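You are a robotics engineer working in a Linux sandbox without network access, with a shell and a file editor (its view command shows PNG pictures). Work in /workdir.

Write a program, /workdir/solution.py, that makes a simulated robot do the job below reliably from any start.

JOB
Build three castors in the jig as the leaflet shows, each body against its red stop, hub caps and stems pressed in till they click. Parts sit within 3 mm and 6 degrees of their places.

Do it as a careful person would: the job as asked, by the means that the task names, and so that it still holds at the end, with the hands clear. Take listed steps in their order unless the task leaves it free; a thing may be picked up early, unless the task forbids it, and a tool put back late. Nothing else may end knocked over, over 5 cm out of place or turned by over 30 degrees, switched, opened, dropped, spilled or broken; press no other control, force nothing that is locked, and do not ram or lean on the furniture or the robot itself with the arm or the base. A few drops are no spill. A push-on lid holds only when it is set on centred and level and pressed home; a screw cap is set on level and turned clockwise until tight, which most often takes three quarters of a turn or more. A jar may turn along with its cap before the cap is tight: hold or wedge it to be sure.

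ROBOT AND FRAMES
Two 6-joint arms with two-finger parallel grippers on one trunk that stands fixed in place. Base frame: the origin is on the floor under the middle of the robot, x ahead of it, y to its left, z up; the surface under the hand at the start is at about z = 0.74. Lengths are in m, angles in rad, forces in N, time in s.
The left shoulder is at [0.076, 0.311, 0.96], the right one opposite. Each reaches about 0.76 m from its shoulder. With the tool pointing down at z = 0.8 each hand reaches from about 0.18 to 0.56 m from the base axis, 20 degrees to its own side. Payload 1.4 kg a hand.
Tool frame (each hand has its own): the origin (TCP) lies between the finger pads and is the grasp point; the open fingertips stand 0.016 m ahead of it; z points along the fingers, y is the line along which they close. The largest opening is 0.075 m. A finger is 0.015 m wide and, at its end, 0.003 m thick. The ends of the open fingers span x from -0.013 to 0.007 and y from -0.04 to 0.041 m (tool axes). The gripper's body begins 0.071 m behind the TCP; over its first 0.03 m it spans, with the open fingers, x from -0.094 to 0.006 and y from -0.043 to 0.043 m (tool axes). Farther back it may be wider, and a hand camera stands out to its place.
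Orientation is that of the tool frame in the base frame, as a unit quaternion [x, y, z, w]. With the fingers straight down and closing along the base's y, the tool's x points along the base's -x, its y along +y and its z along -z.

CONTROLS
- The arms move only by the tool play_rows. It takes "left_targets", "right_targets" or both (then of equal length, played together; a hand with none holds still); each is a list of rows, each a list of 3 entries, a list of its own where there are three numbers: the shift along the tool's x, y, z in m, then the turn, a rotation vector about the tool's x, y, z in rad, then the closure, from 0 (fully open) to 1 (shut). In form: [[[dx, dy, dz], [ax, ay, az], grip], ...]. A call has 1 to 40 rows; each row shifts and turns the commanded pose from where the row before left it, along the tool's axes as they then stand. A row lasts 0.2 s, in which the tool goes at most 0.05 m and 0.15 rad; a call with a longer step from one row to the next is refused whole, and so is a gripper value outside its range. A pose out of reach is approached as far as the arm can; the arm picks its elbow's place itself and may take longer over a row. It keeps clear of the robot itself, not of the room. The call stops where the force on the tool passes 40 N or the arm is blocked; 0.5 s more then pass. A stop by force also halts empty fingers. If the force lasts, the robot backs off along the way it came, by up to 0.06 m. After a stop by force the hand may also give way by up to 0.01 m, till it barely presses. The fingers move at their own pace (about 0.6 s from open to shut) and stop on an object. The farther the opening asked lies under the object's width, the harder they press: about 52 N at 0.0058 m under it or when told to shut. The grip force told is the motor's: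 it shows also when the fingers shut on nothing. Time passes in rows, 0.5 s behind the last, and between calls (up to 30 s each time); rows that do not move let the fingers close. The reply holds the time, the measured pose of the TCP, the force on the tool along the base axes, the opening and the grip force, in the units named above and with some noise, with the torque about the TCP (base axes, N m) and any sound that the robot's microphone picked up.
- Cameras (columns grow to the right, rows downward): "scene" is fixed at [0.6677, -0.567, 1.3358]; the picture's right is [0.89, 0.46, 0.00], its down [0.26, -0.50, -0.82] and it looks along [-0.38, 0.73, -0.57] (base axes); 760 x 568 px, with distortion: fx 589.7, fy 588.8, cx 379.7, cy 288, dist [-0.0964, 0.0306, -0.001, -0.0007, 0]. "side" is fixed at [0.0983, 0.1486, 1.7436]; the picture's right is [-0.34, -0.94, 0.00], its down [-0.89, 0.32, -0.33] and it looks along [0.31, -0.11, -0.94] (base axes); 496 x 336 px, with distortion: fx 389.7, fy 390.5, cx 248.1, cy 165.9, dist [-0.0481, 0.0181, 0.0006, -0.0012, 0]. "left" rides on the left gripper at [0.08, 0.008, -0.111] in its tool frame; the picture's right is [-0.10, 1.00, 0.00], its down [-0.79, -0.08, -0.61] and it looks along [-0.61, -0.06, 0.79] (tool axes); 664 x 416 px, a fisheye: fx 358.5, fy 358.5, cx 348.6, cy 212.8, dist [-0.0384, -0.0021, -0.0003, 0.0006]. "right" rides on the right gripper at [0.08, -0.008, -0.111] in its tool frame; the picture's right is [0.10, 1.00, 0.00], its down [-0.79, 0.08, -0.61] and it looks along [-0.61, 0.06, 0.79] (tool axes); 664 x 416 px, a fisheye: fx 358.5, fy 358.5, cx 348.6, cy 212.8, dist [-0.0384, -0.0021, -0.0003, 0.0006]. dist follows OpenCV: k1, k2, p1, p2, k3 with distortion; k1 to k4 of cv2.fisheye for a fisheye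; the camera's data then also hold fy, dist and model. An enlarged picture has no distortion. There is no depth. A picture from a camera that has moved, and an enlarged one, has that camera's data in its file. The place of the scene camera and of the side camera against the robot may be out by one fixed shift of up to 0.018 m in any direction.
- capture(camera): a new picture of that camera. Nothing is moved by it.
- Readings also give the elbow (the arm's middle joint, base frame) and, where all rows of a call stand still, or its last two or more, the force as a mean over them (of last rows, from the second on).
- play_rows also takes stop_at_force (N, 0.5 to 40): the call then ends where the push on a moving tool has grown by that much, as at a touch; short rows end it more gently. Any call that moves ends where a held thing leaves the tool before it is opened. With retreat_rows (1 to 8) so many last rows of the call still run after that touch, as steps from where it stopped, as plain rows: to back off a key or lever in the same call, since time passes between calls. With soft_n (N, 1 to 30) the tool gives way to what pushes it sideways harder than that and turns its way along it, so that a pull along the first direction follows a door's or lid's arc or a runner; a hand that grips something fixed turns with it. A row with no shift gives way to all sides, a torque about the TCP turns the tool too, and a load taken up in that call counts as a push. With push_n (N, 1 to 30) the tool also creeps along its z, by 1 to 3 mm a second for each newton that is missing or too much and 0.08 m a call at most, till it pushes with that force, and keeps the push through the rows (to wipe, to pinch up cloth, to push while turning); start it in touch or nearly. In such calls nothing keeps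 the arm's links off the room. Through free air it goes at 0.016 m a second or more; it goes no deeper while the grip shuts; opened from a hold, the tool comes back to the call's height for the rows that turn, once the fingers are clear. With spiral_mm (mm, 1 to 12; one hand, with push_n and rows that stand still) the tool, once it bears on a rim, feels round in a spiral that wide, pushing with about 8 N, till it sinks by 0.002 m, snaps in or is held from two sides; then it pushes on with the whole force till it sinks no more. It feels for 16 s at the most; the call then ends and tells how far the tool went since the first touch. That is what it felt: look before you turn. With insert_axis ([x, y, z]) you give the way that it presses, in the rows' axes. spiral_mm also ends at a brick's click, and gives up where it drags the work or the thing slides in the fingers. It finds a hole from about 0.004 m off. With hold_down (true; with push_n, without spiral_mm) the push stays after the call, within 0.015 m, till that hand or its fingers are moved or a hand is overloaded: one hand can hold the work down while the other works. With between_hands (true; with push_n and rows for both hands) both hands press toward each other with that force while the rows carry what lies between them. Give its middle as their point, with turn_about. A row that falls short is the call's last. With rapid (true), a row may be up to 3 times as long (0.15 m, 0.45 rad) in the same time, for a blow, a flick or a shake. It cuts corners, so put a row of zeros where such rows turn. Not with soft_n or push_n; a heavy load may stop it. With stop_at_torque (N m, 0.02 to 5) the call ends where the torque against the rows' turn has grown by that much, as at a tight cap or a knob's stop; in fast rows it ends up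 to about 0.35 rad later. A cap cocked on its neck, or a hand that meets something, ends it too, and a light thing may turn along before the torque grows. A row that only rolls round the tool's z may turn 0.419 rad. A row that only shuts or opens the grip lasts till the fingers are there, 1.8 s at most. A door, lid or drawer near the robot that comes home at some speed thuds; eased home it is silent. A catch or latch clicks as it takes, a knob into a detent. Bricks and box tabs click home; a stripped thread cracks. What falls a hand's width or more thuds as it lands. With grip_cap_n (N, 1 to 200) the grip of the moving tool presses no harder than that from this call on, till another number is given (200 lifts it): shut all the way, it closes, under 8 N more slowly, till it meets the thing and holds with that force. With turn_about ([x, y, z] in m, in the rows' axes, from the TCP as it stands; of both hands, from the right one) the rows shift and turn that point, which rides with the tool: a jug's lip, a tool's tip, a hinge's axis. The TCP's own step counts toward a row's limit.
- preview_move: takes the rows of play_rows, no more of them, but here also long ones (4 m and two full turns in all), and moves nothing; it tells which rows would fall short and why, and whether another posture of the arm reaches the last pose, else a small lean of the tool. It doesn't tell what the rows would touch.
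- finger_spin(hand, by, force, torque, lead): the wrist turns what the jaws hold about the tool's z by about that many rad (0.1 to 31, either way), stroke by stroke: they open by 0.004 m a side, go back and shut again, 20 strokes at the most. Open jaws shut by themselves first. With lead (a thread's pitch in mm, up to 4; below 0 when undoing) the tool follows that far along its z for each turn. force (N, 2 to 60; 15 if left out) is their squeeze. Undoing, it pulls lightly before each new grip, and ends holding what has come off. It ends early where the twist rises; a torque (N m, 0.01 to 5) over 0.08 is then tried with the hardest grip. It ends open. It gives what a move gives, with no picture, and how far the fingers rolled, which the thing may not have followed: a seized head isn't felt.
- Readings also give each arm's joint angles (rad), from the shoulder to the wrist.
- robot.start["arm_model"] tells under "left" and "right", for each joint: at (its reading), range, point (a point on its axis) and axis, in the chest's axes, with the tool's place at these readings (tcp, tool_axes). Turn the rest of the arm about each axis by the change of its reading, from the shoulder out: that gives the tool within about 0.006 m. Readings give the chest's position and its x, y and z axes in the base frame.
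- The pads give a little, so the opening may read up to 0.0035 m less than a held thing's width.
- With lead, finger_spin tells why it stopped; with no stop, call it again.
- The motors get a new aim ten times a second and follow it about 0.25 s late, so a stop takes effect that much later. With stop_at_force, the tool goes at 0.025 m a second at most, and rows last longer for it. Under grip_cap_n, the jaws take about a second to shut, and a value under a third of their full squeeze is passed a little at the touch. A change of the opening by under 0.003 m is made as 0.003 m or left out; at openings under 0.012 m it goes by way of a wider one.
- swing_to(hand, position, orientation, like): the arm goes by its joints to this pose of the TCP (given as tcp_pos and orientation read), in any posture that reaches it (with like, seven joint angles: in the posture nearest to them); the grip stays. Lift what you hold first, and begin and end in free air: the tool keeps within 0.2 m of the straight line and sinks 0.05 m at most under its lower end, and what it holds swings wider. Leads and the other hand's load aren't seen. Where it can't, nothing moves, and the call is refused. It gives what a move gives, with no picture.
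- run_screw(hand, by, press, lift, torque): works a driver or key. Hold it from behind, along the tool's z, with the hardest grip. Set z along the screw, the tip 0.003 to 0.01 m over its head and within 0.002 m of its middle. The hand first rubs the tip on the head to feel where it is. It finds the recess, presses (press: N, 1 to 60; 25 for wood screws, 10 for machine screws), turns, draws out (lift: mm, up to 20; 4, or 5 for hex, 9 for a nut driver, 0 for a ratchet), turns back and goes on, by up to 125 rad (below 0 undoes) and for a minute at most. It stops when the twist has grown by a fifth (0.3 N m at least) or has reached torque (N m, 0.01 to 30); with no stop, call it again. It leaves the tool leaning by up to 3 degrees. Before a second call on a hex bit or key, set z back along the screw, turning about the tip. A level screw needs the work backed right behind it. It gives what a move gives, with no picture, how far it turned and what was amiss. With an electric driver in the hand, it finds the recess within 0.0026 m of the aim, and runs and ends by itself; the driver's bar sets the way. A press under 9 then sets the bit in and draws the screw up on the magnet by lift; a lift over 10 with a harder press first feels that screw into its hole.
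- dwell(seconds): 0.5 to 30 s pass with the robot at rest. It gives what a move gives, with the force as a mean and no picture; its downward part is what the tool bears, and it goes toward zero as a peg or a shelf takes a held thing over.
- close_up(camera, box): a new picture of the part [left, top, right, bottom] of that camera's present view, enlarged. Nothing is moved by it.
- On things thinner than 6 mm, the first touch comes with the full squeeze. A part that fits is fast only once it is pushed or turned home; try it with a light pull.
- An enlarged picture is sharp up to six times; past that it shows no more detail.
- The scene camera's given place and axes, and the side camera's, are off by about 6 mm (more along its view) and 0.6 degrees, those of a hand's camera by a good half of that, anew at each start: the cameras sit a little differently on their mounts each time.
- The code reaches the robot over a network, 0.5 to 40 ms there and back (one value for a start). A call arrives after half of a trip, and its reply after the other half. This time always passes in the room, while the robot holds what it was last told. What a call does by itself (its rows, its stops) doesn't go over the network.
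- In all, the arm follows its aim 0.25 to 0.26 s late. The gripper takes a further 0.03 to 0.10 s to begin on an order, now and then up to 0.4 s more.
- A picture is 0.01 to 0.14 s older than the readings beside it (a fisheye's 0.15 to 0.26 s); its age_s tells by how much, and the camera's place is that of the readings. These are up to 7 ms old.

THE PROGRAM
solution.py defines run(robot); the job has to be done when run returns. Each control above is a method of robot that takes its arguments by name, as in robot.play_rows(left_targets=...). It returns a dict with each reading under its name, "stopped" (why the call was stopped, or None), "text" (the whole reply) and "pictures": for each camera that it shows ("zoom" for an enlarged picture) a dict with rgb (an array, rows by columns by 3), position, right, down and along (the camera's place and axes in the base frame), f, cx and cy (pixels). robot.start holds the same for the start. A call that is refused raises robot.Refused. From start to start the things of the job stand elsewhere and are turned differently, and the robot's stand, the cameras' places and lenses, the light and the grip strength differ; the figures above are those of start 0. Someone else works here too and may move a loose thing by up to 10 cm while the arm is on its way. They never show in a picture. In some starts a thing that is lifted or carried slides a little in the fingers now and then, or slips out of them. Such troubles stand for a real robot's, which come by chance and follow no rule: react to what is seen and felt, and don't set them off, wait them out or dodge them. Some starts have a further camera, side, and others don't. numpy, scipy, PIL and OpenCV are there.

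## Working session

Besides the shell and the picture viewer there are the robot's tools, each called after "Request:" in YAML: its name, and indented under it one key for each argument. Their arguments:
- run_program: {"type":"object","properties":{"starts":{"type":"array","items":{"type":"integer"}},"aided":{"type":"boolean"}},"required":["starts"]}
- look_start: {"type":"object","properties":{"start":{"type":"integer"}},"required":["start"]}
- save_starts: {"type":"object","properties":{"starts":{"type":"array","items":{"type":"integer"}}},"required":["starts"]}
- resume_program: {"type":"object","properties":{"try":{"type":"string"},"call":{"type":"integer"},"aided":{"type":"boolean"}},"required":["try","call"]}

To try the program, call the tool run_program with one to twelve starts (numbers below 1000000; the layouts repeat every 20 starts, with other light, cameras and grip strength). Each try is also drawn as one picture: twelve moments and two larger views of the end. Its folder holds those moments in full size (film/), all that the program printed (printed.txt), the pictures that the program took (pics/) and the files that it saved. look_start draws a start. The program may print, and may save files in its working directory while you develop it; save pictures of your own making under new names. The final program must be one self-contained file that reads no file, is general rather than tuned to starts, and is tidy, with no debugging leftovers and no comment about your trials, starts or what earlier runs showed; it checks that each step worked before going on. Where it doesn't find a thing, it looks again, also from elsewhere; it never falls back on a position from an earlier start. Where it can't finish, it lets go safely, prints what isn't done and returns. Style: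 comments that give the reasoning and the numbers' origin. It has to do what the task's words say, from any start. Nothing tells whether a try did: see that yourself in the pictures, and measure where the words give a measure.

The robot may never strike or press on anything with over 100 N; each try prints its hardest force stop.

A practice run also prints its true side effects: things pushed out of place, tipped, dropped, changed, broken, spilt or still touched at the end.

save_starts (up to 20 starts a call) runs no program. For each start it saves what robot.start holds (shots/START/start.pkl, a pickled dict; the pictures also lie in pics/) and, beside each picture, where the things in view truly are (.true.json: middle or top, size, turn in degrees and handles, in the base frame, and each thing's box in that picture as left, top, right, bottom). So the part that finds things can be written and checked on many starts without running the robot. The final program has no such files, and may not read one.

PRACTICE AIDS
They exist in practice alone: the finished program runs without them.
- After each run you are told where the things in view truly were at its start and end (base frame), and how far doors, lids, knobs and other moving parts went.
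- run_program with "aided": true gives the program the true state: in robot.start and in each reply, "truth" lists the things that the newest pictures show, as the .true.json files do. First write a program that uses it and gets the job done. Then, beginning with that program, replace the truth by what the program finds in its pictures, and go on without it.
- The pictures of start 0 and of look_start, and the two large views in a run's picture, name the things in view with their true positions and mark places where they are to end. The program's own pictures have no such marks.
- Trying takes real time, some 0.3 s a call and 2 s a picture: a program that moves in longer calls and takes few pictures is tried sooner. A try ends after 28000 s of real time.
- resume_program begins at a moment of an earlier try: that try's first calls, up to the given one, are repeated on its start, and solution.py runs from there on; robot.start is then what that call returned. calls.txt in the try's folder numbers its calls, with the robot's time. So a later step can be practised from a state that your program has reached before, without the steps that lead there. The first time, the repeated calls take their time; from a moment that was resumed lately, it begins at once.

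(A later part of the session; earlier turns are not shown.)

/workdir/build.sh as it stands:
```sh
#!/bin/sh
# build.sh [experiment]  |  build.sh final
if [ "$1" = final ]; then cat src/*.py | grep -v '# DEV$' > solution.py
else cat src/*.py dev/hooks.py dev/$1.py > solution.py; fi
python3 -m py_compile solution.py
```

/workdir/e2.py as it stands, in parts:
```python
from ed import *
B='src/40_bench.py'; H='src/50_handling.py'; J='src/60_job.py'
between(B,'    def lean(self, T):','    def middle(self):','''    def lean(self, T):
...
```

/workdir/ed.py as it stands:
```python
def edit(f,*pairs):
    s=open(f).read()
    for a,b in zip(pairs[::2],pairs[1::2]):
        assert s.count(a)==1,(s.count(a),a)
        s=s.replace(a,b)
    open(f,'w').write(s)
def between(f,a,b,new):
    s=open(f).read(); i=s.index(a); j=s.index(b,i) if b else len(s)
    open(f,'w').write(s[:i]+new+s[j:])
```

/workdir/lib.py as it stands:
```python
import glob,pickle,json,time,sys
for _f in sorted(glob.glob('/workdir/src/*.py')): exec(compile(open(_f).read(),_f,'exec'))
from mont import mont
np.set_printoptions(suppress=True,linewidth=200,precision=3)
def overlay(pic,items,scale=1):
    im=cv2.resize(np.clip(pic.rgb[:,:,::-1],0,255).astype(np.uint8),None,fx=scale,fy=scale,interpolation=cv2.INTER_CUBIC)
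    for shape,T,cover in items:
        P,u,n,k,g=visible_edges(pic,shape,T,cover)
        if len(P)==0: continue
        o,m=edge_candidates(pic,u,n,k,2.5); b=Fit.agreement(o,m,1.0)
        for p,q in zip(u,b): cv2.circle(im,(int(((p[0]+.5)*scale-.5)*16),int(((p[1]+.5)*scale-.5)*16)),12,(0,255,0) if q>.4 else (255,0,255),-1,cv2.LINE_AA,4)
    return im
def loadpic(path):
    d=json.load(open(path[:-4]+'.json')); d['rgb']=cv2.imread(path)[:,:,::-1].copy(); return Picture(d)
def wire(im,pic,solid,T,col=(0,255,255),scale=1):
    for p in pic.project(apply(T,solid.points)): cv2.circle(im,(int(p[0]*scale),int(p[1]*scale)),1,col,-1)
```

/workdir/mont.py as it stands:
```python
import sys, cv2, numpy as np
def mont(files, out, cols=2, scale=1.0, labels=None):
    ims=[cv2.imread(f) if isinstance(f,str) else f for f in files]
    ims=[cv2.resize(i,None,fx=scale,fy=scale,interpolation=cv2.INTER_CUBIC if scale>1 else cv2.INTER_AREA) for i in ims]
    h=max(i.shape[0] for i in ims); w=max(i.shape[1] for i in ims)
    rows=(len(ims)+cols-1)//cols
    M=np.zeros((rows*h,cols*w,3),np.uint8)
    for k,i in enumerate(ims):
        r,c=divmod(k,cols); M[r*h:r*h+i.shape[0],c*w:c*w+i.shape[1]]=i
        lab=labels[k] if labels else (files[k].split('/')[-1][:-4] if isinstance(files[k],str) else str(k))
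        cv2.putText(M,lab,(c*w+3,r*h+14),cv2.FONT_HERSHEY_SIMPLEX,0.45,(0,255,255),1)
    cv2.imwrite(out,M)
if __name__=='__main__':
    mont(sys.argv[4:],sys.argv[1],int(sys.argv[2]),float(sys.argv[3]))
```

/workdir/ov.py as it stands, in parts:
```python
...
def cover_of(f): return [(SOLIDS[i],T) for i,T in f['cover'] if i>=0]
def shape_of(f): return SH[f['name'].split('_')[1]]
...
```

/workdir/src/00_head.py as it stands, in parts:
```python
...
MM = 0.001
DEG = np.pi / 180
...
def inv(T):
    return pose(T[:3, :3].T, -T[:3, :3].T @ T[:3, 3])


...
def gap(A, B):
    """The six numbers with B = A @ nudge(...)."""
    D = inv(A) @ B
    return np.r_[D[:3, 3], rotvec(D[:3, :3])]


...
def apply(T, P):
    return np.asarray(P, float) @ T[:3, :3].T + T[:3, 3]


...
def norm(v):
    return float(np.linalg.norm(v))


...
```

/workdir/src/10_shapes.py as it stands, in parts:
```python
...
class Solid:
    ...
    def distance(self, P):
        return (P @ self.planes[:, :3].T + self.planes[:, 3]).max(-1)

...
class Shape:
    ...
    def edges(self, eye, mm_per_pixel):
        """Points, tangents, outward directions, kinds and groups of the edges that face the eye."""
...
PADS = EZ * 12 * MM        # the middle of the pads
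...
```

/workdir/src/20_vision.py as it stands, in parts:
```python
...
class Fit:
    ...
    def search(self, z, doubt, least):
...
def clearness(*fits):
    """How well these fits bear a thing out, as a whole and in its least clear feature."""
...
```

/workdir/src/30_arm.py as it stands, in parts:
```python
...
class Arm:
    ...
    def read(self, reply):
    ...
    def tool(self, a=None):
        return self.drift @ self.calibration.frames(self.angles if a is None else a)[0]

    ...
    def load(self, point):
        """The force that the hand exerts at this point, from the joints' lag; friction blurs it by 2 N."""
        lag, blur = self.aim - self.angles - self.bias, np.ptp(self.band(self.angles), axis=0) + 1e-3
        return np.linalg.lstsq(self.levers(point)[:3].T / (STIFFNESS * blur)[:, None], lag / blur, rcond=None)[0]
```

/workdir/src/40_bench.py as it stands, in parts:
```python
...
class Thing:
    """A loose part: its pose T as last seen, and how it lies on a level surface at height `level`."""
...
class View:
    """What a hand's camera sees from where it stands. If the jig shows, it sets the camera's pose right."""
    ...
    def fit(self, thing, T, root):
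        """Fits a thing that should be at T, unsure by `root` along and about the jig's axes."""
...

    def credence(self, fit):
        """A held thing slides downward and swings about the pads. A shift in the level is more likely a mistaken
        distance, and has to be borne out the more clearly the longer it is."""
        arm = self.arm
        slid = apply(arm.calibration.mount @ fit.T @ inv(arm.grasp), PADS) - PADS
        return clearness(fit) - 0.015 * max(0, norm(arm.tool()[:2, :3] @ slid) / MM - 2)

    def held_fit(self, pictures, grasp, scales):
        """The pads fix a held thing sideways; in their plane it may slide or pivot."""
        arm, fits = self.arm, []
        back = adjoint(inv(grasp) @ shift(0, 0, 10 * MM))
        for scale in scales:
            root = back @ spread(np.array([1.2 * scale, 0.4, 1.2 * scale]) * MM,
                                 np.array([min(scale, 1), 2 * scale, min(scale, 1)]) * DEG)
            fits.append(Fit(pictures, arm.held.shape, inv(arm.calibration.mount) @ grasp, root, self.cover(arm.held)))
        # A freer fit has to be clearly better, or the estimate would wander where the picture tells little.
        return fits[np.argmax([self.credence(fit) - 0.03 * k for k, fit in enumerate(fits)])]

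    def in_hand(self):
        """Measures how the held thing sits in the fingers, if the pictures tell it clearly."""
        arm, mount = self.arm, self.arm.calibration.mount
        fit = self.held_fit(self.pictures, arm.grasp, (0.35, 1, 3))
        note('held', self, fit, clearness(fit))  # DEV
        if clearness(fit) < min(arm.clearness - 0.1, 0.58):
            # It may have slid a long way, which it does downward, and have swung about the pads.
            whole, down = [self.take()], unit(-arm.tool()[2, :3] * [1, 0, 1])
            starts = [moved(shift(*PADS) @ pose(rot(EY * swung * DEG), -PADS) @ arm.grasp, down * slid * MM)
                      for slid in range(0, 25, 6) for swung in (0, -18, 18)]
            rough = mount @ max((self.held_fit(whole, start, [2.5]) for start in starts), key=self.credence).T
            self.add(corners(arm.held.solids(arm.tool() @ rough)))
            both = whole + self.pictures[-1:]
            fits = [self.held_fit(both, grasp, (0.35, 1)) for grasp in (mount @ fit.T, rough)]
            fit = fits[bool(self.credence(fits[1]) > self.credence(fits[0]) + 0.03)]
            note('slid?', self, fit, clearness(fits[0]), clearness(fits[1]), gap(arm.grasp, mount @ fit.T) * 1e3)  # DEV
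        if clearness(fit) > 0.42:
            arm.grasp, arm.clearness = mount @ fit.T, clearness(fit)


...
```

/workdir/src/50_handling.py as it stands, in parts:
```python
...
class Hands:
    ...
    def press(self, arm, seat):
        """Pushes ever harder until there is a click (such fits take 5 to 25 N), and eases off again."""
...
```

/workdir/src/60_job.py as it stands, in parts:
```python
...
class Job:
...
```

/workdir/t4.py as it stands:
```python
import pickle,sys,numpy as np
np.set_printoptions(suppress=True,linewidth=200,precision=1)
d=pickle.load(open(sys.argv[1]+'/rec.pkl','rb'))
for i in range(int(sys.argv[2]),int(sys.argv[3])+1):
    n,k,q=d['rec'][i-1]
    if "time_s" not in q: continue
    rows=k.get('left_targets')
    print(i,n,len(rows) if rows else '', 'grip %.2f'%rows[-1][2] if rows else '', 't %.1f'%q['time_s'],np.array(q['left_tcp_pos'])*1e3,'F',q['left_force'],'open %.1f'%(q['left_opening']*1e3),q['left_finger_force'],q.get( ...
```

```bash
cd /workdir; cat > t8.py <<'EOF'
import glob,re,numpy as np
np.set_printoptions(suppress=True,linewidth=200,precision=0)
for f in sorted(glob.glob('runs/0[34]*/log.txt')):
    if f[5:8] not in('034','035','038','043','045','047'): continue
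    L=open(f).read().split('\n')
    for i,l in enumerate(L):
        m=re.search(r'slid\? o\d+_(\w+) .*\] (\S+) (\S+) \[(.*?)\]',l)
        if m:
            v=np.array(m[4].split(),float)
            if np.linalg.norm(v[3:])>90 or np.linalg.norm(v[:3])>5:
                nxt=next((x for x in L[i:] if 'DONE' in x or 'TROUBLE' in x),'')
                print(f[5:-8],l[:4],m[1],m[2],m[3],v[:3],(v[3:]*.0573),nxt[:50])
EOF
python3 t8.py; python3 t4.py runs/046_start121 684 694 | cut -c1-110;  python3 - <<'EOF'
import pickle,numpy as np
from scipy.spatial.transform import Rotation as R
d=pickle.load(open('/workdir/runs/045_start121/rec.pkl','rb'))
for i in (659,686): print(np.degrees(np.arccos(-R.from_quat(d['rec'][i-1][2]['left_orientation']).as_matrix()[2,2])))
EOF
ls runs/046_start121/pics | head -8; python3 - <<'EOF'
import cv2,glob,numpy as np
fs=sorted((f for f in glob.glob('/workdir/runs/046_start121/pics/*.png')),key=lambda f:int(f.split('/')[-1].split('_')[0]))
print(len(fs),[f.split('/')[-1] for f in fs[:8]])
EOF
```

```text
035_start68 363  cap 0.25 0.77 [ 3. -0.  4.] [-0. -0.  0.] 385 DONE cap 0 644.70
045_start121 510  cap 0.51 0.49 [ 3. -7.  2.] [12.  3. -0.] 542 DONE cap 2 946.50
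045_start121 663  stem 0.59 0.64 [-0.  1. -1.] [ 1. 20.  0.] 698 TROUBLE Lost('a stem is not where it was')
045_start128 374  cap 0.24 0.76 [ 3. -1.  5.] [-0. -1.  0.] 392 DONE cap 1 648.10
045_start145 457  wheel 0.57 0.45 [ 0.  0. -6.] [ 0. -0. -0.] 467 DONE wheel 1 896.40
685 play_rows 24 grip 1.00 t 1214.2 [376.3 218.3 790.9] F [-1.9, 0.7, 0.5] open 9.7 50.4 None []
686 play_rows 11 grip 1.00 t 1216.9 [390.2 218.8 788.6] F [-2.3, -0.1, 1.2] open 9.7 49.7 None []
687 play_rows 7 grip 1.00 t 1218.8 [395.6 217.1 789.4] F [-3.0, 0.6, 1.1] open 9.7 49.9 None []
688 play_rows 7 grip 1.00 t 1220.8 [401.9 214.9 791.3] F [-2.5, 0.5, 3.4] open 9.7 50.2 None []
689 play_rows 7 grip 1.00 t 1222.7 [402.1 214.4 790.9] F [-8.3, 0.4, 5.8] open 9.7 49.7 None []
690 play_rows 2 grip 1.00 t 1223.6 [402.1 213.8 791.1] F [-1.4, 0.0, 0.0] open 9.7 50.4 None []
691 play_rows 3 grip 0.72 t 1224.8 [402.5 212.7 791.9] F [0.4, -0.1, 0.1] open 20.7 0.1 None []
692 play_rows 5 grip 0.72 t 1226.3 [392.6 213.3 793.3] F [2.3, 0.1, -1.6] open 20.7 0.0 None []
693 play_rows 19 grip 0.72 t 1230.6 [394.9 212.5 832.5] F [-0.5, 0.6, -2.2] open 20.7 0.1 None []
29.19390091977696
49.23373563621151
735_zoom.json
735_zoom.png
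746_left.json
746_left.png
747_zoom.json
747_zoom.png
749_left.json
749_left.png
43 ['735_zoom.png', '746_left.png', '747_zoom.png', '749_left.png', '750_zoom.png', '752_left.png', '753_zoom.png', '755_left.png']
```

```bash
cd /workdir; python3 - <<'EOF'
import cv2,numpy as np
from mont import mont
fs=['045_start121/pics/'+x for x in ()]
ims=[cv2.imread('/workdir/runs/046_start121/pics/'+f) for f in ('735_zoom.png','746_left.png','747_zoom.png','750_zoom.png')]
ims=[cv2.resize(i,None,fx=420/i.shape[0],fy=420/i.shape[0]) for i in ims]
cv2.imwrite('tmp/ov.png',np.hstack(ims))
EOF
```

```text
(no output)
```

View /workdir/tmp/ov.png

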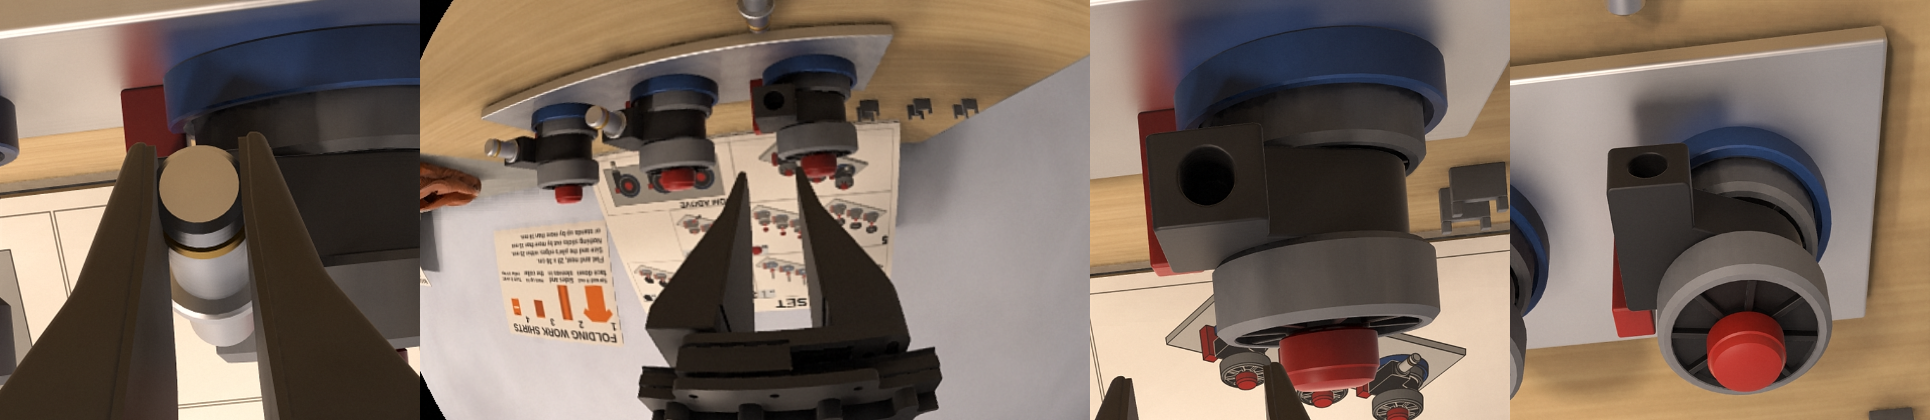

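```bash
cd /workdir; python3 ov.py runs/045_start121 4 450 998 1001 1003 1022
```

```text
(no output)
```

View /workdir/tmp/ov.png

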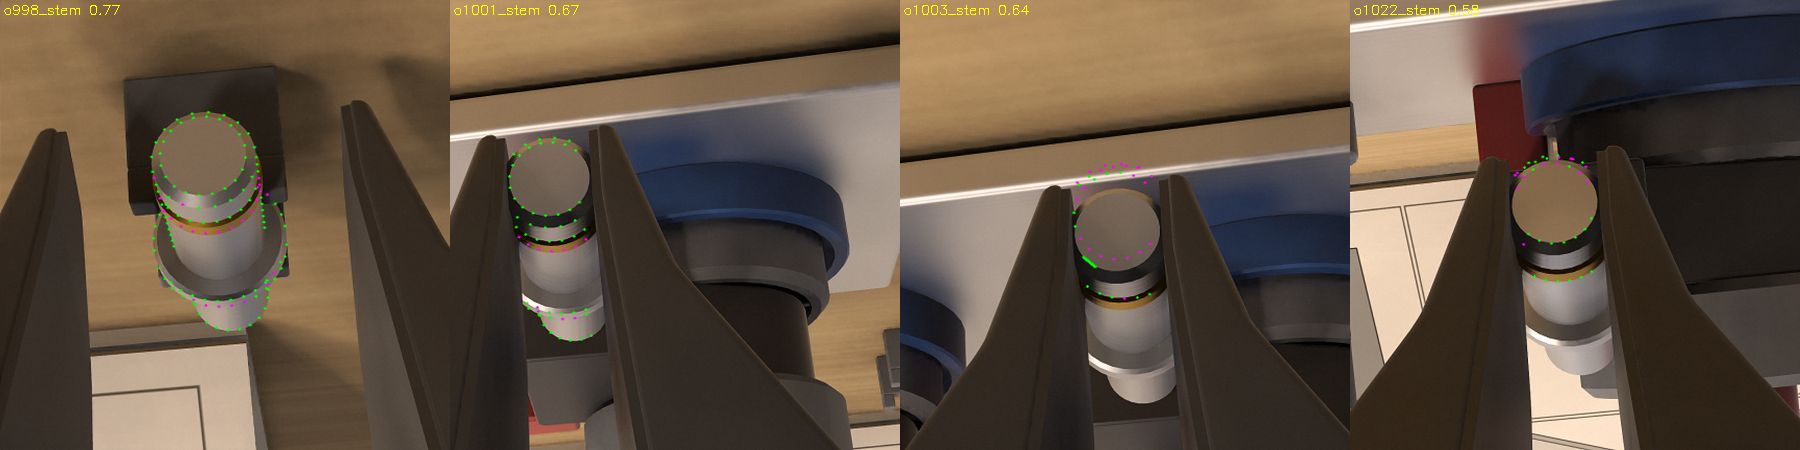

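```bash
cd /workdir; cat > e3.py <<'EOF'
from ed import *
B='src/40_bench.py'; H='src/50_handling.py'
between(B,'    def credence(self, fit):','    def held_fit(self','''    def evidence(self, fit, handicap=0.0):
        """How many more of a held thing's edges are borne out than chance would give: a share alone would
        favour poses that hide most of them. The thing may slide downward and swing about the pads,
        but a long shift in the level is more likely a mistaken distance."""
        arm = self.arm
        slid = apply(arm.calibration.mount @ fit.T @ inv(arm.grasp), PADS) - PADS
        handicap += 0.015 * max(0, norm(arm.tool()[:2, :3] @ slid) / MM - 2)
        return max(clearness(fit) - handicap, 0.0)**2 * fit.count

''')
edit(B,'self.credence(fit) - 0.03 * k for','self.evidence(fit, 0.03 * k) for','key=self.credence','key=self.evidence',
'fit = fits[bool(self.credence(fits[1]) > self.credence(fits[0]) + 0.03)]','fit = fits[bool(self.evidence(fits[1], 0.05) > self.evidence(fits[0]))]')
EOF
python3 e3.py
cat > t9.py <<'EOF'
exec(open('/workdir/ov.py').read().split("if __name__")[0])
import types,re
def note(what,*a):
    if what=='slid?': INFO[:]=[a[2],a[3]]
INFO=[0,0]
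for run in sys.argv[1:]:
    if 'slid?' not in open(run+'/log.txt').read(): continue
    try: d=load(run)
    except Exception as e: print(run,'skip'); continue
    job=Job(type('R',(),dict(start=d['start']))()); ks=sorted(d['fit'])
    fing={}
    for k in ks:
        f=d['fit'][k]
        if f['what']=='fingers': fing[d['rec'][f['pics'][0]-1][1]['camera']]=inv(f['T'])
        if f['what']!='slid?': continue
        h=[d['fit'][j] for j in ks if j<k and d['fit'][j]['what']=='held'][-1]
        side=d['rec'][f['pics'][0]-1][1]['camera']; mount=fing[side]; tool=f['camera']@inv(mount)
        v=View.__new__(View); arm=types.SimpleNamespace(calibration=types.SimpleNamespace(mount=mount),tool=lambda:tool,grasp=mount@h['guess'],clearness=1.0,held=Thing(shape_of(f),np.eye(4)))
        v.arm=arm; v.pictures=[loadpic(d['file'][i]) for i in h['pics']]; v.cover=lambda *a,**k:cover_of(h)
        v.take=lambda:loadpic(d['file'][f['pics'][0]]); v.add=lambda c:v.pictures.append(loadpic(d['file'][f['pics'][1]]))
        g0=arm.grasp; INFO[:]=[0,0]; v.in_hand()
        def show(g):
            s=tool[:3,:3]@(apply(g@inv(g0),PADS)-PADS)*1e3; return '%s %3.0f°'%(s.round(0),norm(gap(g0,g)[3:])/DEG)
        print(run[5:],f['pics'][0],shape_of(f).name,'was',show(mount@f['T']),'now',show(arm.grasp),'%.2f %.2f'%tuple(INFO),flush=True)
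EOF
(python3 t9.py runs/03[4-8]* > tmp/a.txt 2>&1 &  python3 t9.py runs/043* runs/045* > tmp/b.txt 2>&1; wait); cat tmp/a.txt tmp/b.txt | awk '{gsub(/ +/," ");print}' | cut -c1-120
```

```text
034_start41 474 stem was [0. 0. 0.] 0° now [0. 0. 1.] 0° 0.58 0.49
034_start44 257 body was [-0. -1. 2.] 0° now [-0. -1. 2.] 0° 0.57 0.57
034_start65 355 wheel was [0. 0. 1.] 0° now [0. 0. 1.] 0° 0.52 0.44
035_start68 362 cap was [ 3. -1. 4.] 0° now [ 3. -1. 4.] 0° 0.14 0.77
035_start71 164 wheel was [-1. 1. 0.] 0° now [-1. 1. 0.] 0° 0.55 0.55
035_start71 316 wheel was [0. 0. 2.] 0° now [0. 0. 2.] 0° 0.55 0.55
035_start71 344 wheel was [0. 0. 1.] 0° now [0. 0. 1.] 0° 0.55 0.55
035_start73 96 axle was [0. 1. 0.] 0° now [0. 1. 0.] 0° 0.56 0.36
035_start73 247 wheel was [-0. 0. -0.] 0° now [-0. 0. -0.] 0° 0.56 0.48
035_start73 429 wheel was [-0. 0. 1.] 0° now [-0. 0. 1.] 0° 0.54 0.44
035_start74 436 wheel was [-0. 0. 0.] 1° now [-0. 0. 0.] 1° 0.57 0.57
035_start75 159 wheel was [ 0. -0. 0.] 0° now [ 0. -0. 0.] 0° 0.54 0.48
035_start75 181 wheel was [ 1. -0. 0.] 0° now [ 1. -0. 0.] 0° 0.54 0.43
036_start68 64 axle was [ -1. 2. -24.] 1° now [ -1. 2. -24.] 1° 0.06 0.83
036_start70 63 axle was [ -0. 1. -22.] 0° now [ -0. 1. -22.] 0° 0.13 0.82
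036_start70 236 wheel was [ 0. -0. -0.] 0° now [ 0. -0. -0.] 0° 0.55 0.46
036_start72 96 axle was [ -1. 2. -23.] 0° now [ -1. 2. -23.] 0° 0.13 0.80
036_start72 182 wheel was [ 0. 0. -6.] 2° now [ 0. 0. -6.] 2° 0.49 0.60
036_start72 243 wheel was [ 0. -0. 0.] 0° now [ 0. -0. 0.] 0° 0.54 0.46
036_start77 259 wheel was [-0. 0. -4.] 2° now [-0. 0. -4.] 2° 0.47 0.58
037_start72 345 body was [-0. 0. 1.] 1° now [-0. 0. 1.] 1° 0.24 0.73
037_start72 787 cap was [ 1. -0. -1.] 15° now [ 1. -0. -1.] 15° 0.49 0.53
037_start72 806 cap was [ 0. -0. -0.] 0° now [ 0. -0. -0.] 0° 0.46 0.46
037_start72 840 cap was [-1. -0. 1.] 2° now [ 1. -0. -2.] 10° 0.50 0.49
037_start72 844 cap was [-0. -0. 0.] 1° now [-0. -0. 0.] 1° 0.48 0.47
037_start72 897 cap was [ 4. -1. -3.] 11° now [ 4. -1. -3.] 11° 0.38 0.51
037_start72 964 cap was [ 0. -0. -0.] 0° now [ 0. -0. -0.] 0° 0.48 0.45
037_start72 1093 cap was [ 11. -3. -10.] 1° now [-2. 0. 2.] 3° 0.46 0.46
037_start72 1147 cap was [1. 0. 0.] 1° now [0. 1. 1.] 1° 0.45 0.44
037_start72 1253 cap was [ 7. -2. -4.] 6° now [-0. 0. 1.] 1° 0.42 0.42
037_start72 1341 cap was [-0. -0. 3.] 2° now [-1. -2. 4.] 10° 0.55 0.59
037_start72 1433 cap was [ 4. -1. -3.] 9° now [ 4. -1. -3.] 9° 0.48 0.36
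037_start72 1448 cap was [ 0. -0. -1.] 1° now [ 0. -0. -1.] 1° 0.47 0.43
037_start72 1472 cap was [ 0. -0. -1.] 2° now [ 0. -0. -1.] 2° 0.47 0.47
037_start72 1480 cap was [ 0. -0. -1.] 1° now [ 0. -0. -1.] 1° 0.45 0.44
037_start72 1514 cap was [ 1. -0. -1.] 2° now [ 1. -0. -1.] 2° 0.47 0.47
037_start72 1528 cap was [ 1. -0. -1.] 1° now [ 1. -0. -1.] 1° 0.54 0.56
037_start72 1593 stem was [0. 0. 1.] 0° now [0. 0. 1.] 0° 0.55 0.55
037_start75 183 wheel was [0. 0. 0.] 0° now [0. 0. 0.] 0° 0.54 0.43
037_start75 434 wheel was [-0. 0. 0.] 0° now [-0. 0. 0.] 0° 0.56 0.57
037_start77 192 wheel was [ 1. -1. -11.] 2° now [ 1. -1. -11.] 2° 0.50 0.50
037_start77 249 wheel was [-0. 1. 0.] 0° now [-0. 1. 0.] 0° 0.54 0.54
037_start77 273 wheel was [-0. 1. -1.] 3° now [-0. 1. -1.] 3° 0.54 0.54
037_start77 295 wheel was [-0. 1. 0.] 0° now [-0. 1. 0.] 0° 0.55 0.55
037_start77 472 body was [1. 0. 2.] 3° now [1. 0. 2.] 3° 0.54 0.51
038_start81 197 wheel was [ 1. -0. 0.] 0° now [ 1. -0. 0.] 0° 0.55 0.46
038_start83 387 wheel was [0. 0. 0.] 0° now [0. 0. 0.] 0° 0.56 0.56
038_start86 161 wheel was [ 0. -0. 0.] 0° now [ 0. -0. 0.] 0° 0.54 0.42
038_start94 157 wheel was [ 0. -0. 0.] 0° now [ 0. -0. 0.] 0° 0.52 0.44
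038_start94 201 wheel was [-0. 0. 0.] 0° now [-0. 0. 0.] 0° 0.56 0.46
038_start94 310 wheel was [ 0. 0. -0.] 1° now [ 0. 0. -0.] 1° 0.55 0.48
038_start94 338 wheel was [1. 0. 1.] 0° now [1. 0. 1.] 0° 0.55 0.55
038_start97 130 axle was [-0. -0. 0.] 0° now [-0. -0. 0.] 0° 0.54 0.54
038_start99 383 wheel was [1. 0. 1.] 4° now [1. 0. 1.] 4° 0.52 0.41
043_start104 257 body was [1. 1. 1.] 1° now [1. 1. 1.] 1° 0.55 0.55
043_start105 161 wheel was [ 0. -0. 0.] 0° now [ 0. -0. 0.] 0° 0.54 0.44
043_start105 365 wheel was [0. 0. 1.] 0° now [0. 0. 1.] 0° 0.53 0.46
043_start109 137 wheel was [ 0. 0. -0.] 0° now [ 0. 0. -0.] 0° 0.54 0.48
043_start118 169 wheel was [0. 0. 0.] 0° now [0. 0. 0.] 0° 0.57 0.57
045_start121 324 body was [0. 0. 0.] 1° now [0. 0. 0.] 1° 0.53 0.53
045_start121 509 cap was [11. -2. 0.] 12° now [ 8. -2. 1.] 12° 0.51 0.50
045_start121 662 stem was [-2. 1. -1.] 20° now [1. 0. 1.] 0° 0.59 0.67
045_start128 373 cap was [ 3. -1. 5.] 1° now [ 3. -1. 5.] 1° 0.24 0.76
045_start134 157 wheel was [0. 0. 1.] 0° now [0. 0. 1.] 0° 0.51 0.46
045_start134 181 wheel was [-0. 1. 0.] 1° now [-0. 1. 0.] 1° 0.49 0.47
045_start134 305 wheel was [0. 0. 0.] 0° now [0. 0. 0.] 0° 0.52 0.47
045_start134 355 wheel was [0. 0. 0.] 1° now [0. 0. 0.] 1° 0.57 0.57
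045_start142 312 body was [0. 0. 1.] 1° now [0. 0. 1.] 1° 0.54 0.56
045_start145 456 wheel was [ 1. 0. -6.] 0° now [ 1. 0. -6.] 0° 0.57 0.46
045_start145 485 wheel was [0. 0. 1.] 0° now [0. 0. 1.] 0° 0.53 0.46
045_start153 227 body was [1. 0. 1.] 1° now [1. 0. 1.] 1° 0.52 0.49
```

```bash
cd /workdir; python3 - <<'EOF'
from ed import *
B='src/40_bench.py'; H='src/50_handling.py'
between(H,'        # Seen end-on, a stem may jut less far','\n    def press(self','')
between(B,'''        """How many more of a held thing's''','        arm = self.arm\n        slid','''        """How well the pictures speak for a pose of the held thing; clearness alone would favour one that hides
        most of its edges. It may slide downward, but a long shift in the level is more likely a mistaken distance."""
''')
EOF
grep -n "def slide_home" -A10 src/50_handling.py | cut -c1-140; ./build.sh x0; awk 'length>120 && !/# DEV$/' src/*.py
```

```text
438:    def slide_home(self, arm, seat):
439-        end = moved(seat.release(), seat.direction * (0 if seat.let_go else 1.5 * MM))
440-        down = self.bringing(arm, arm.tool(), moved(seat.turned @ end, -seat.direction * 4 * MM))
441-        home = self.bringing(arm, arm.tool(), end)
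442-        arm.follow(arm.line(arm.tool(), down) + arm.line(down, home), 4 * MM, free=False)
443-        note('home', (self.depth(arm, seat) - seat.depth) * 1e3, arm.load(seat.target))  # DEV
444-
445-    def press(self, arm, seat):
446-        """Pushes ever harder until there is a click (such fits take 5 to 25 N), and eases off again."""
447-        arm.relax()
448-        point, clicks = apply(arm.tool(), PADS), arm.clicks
```

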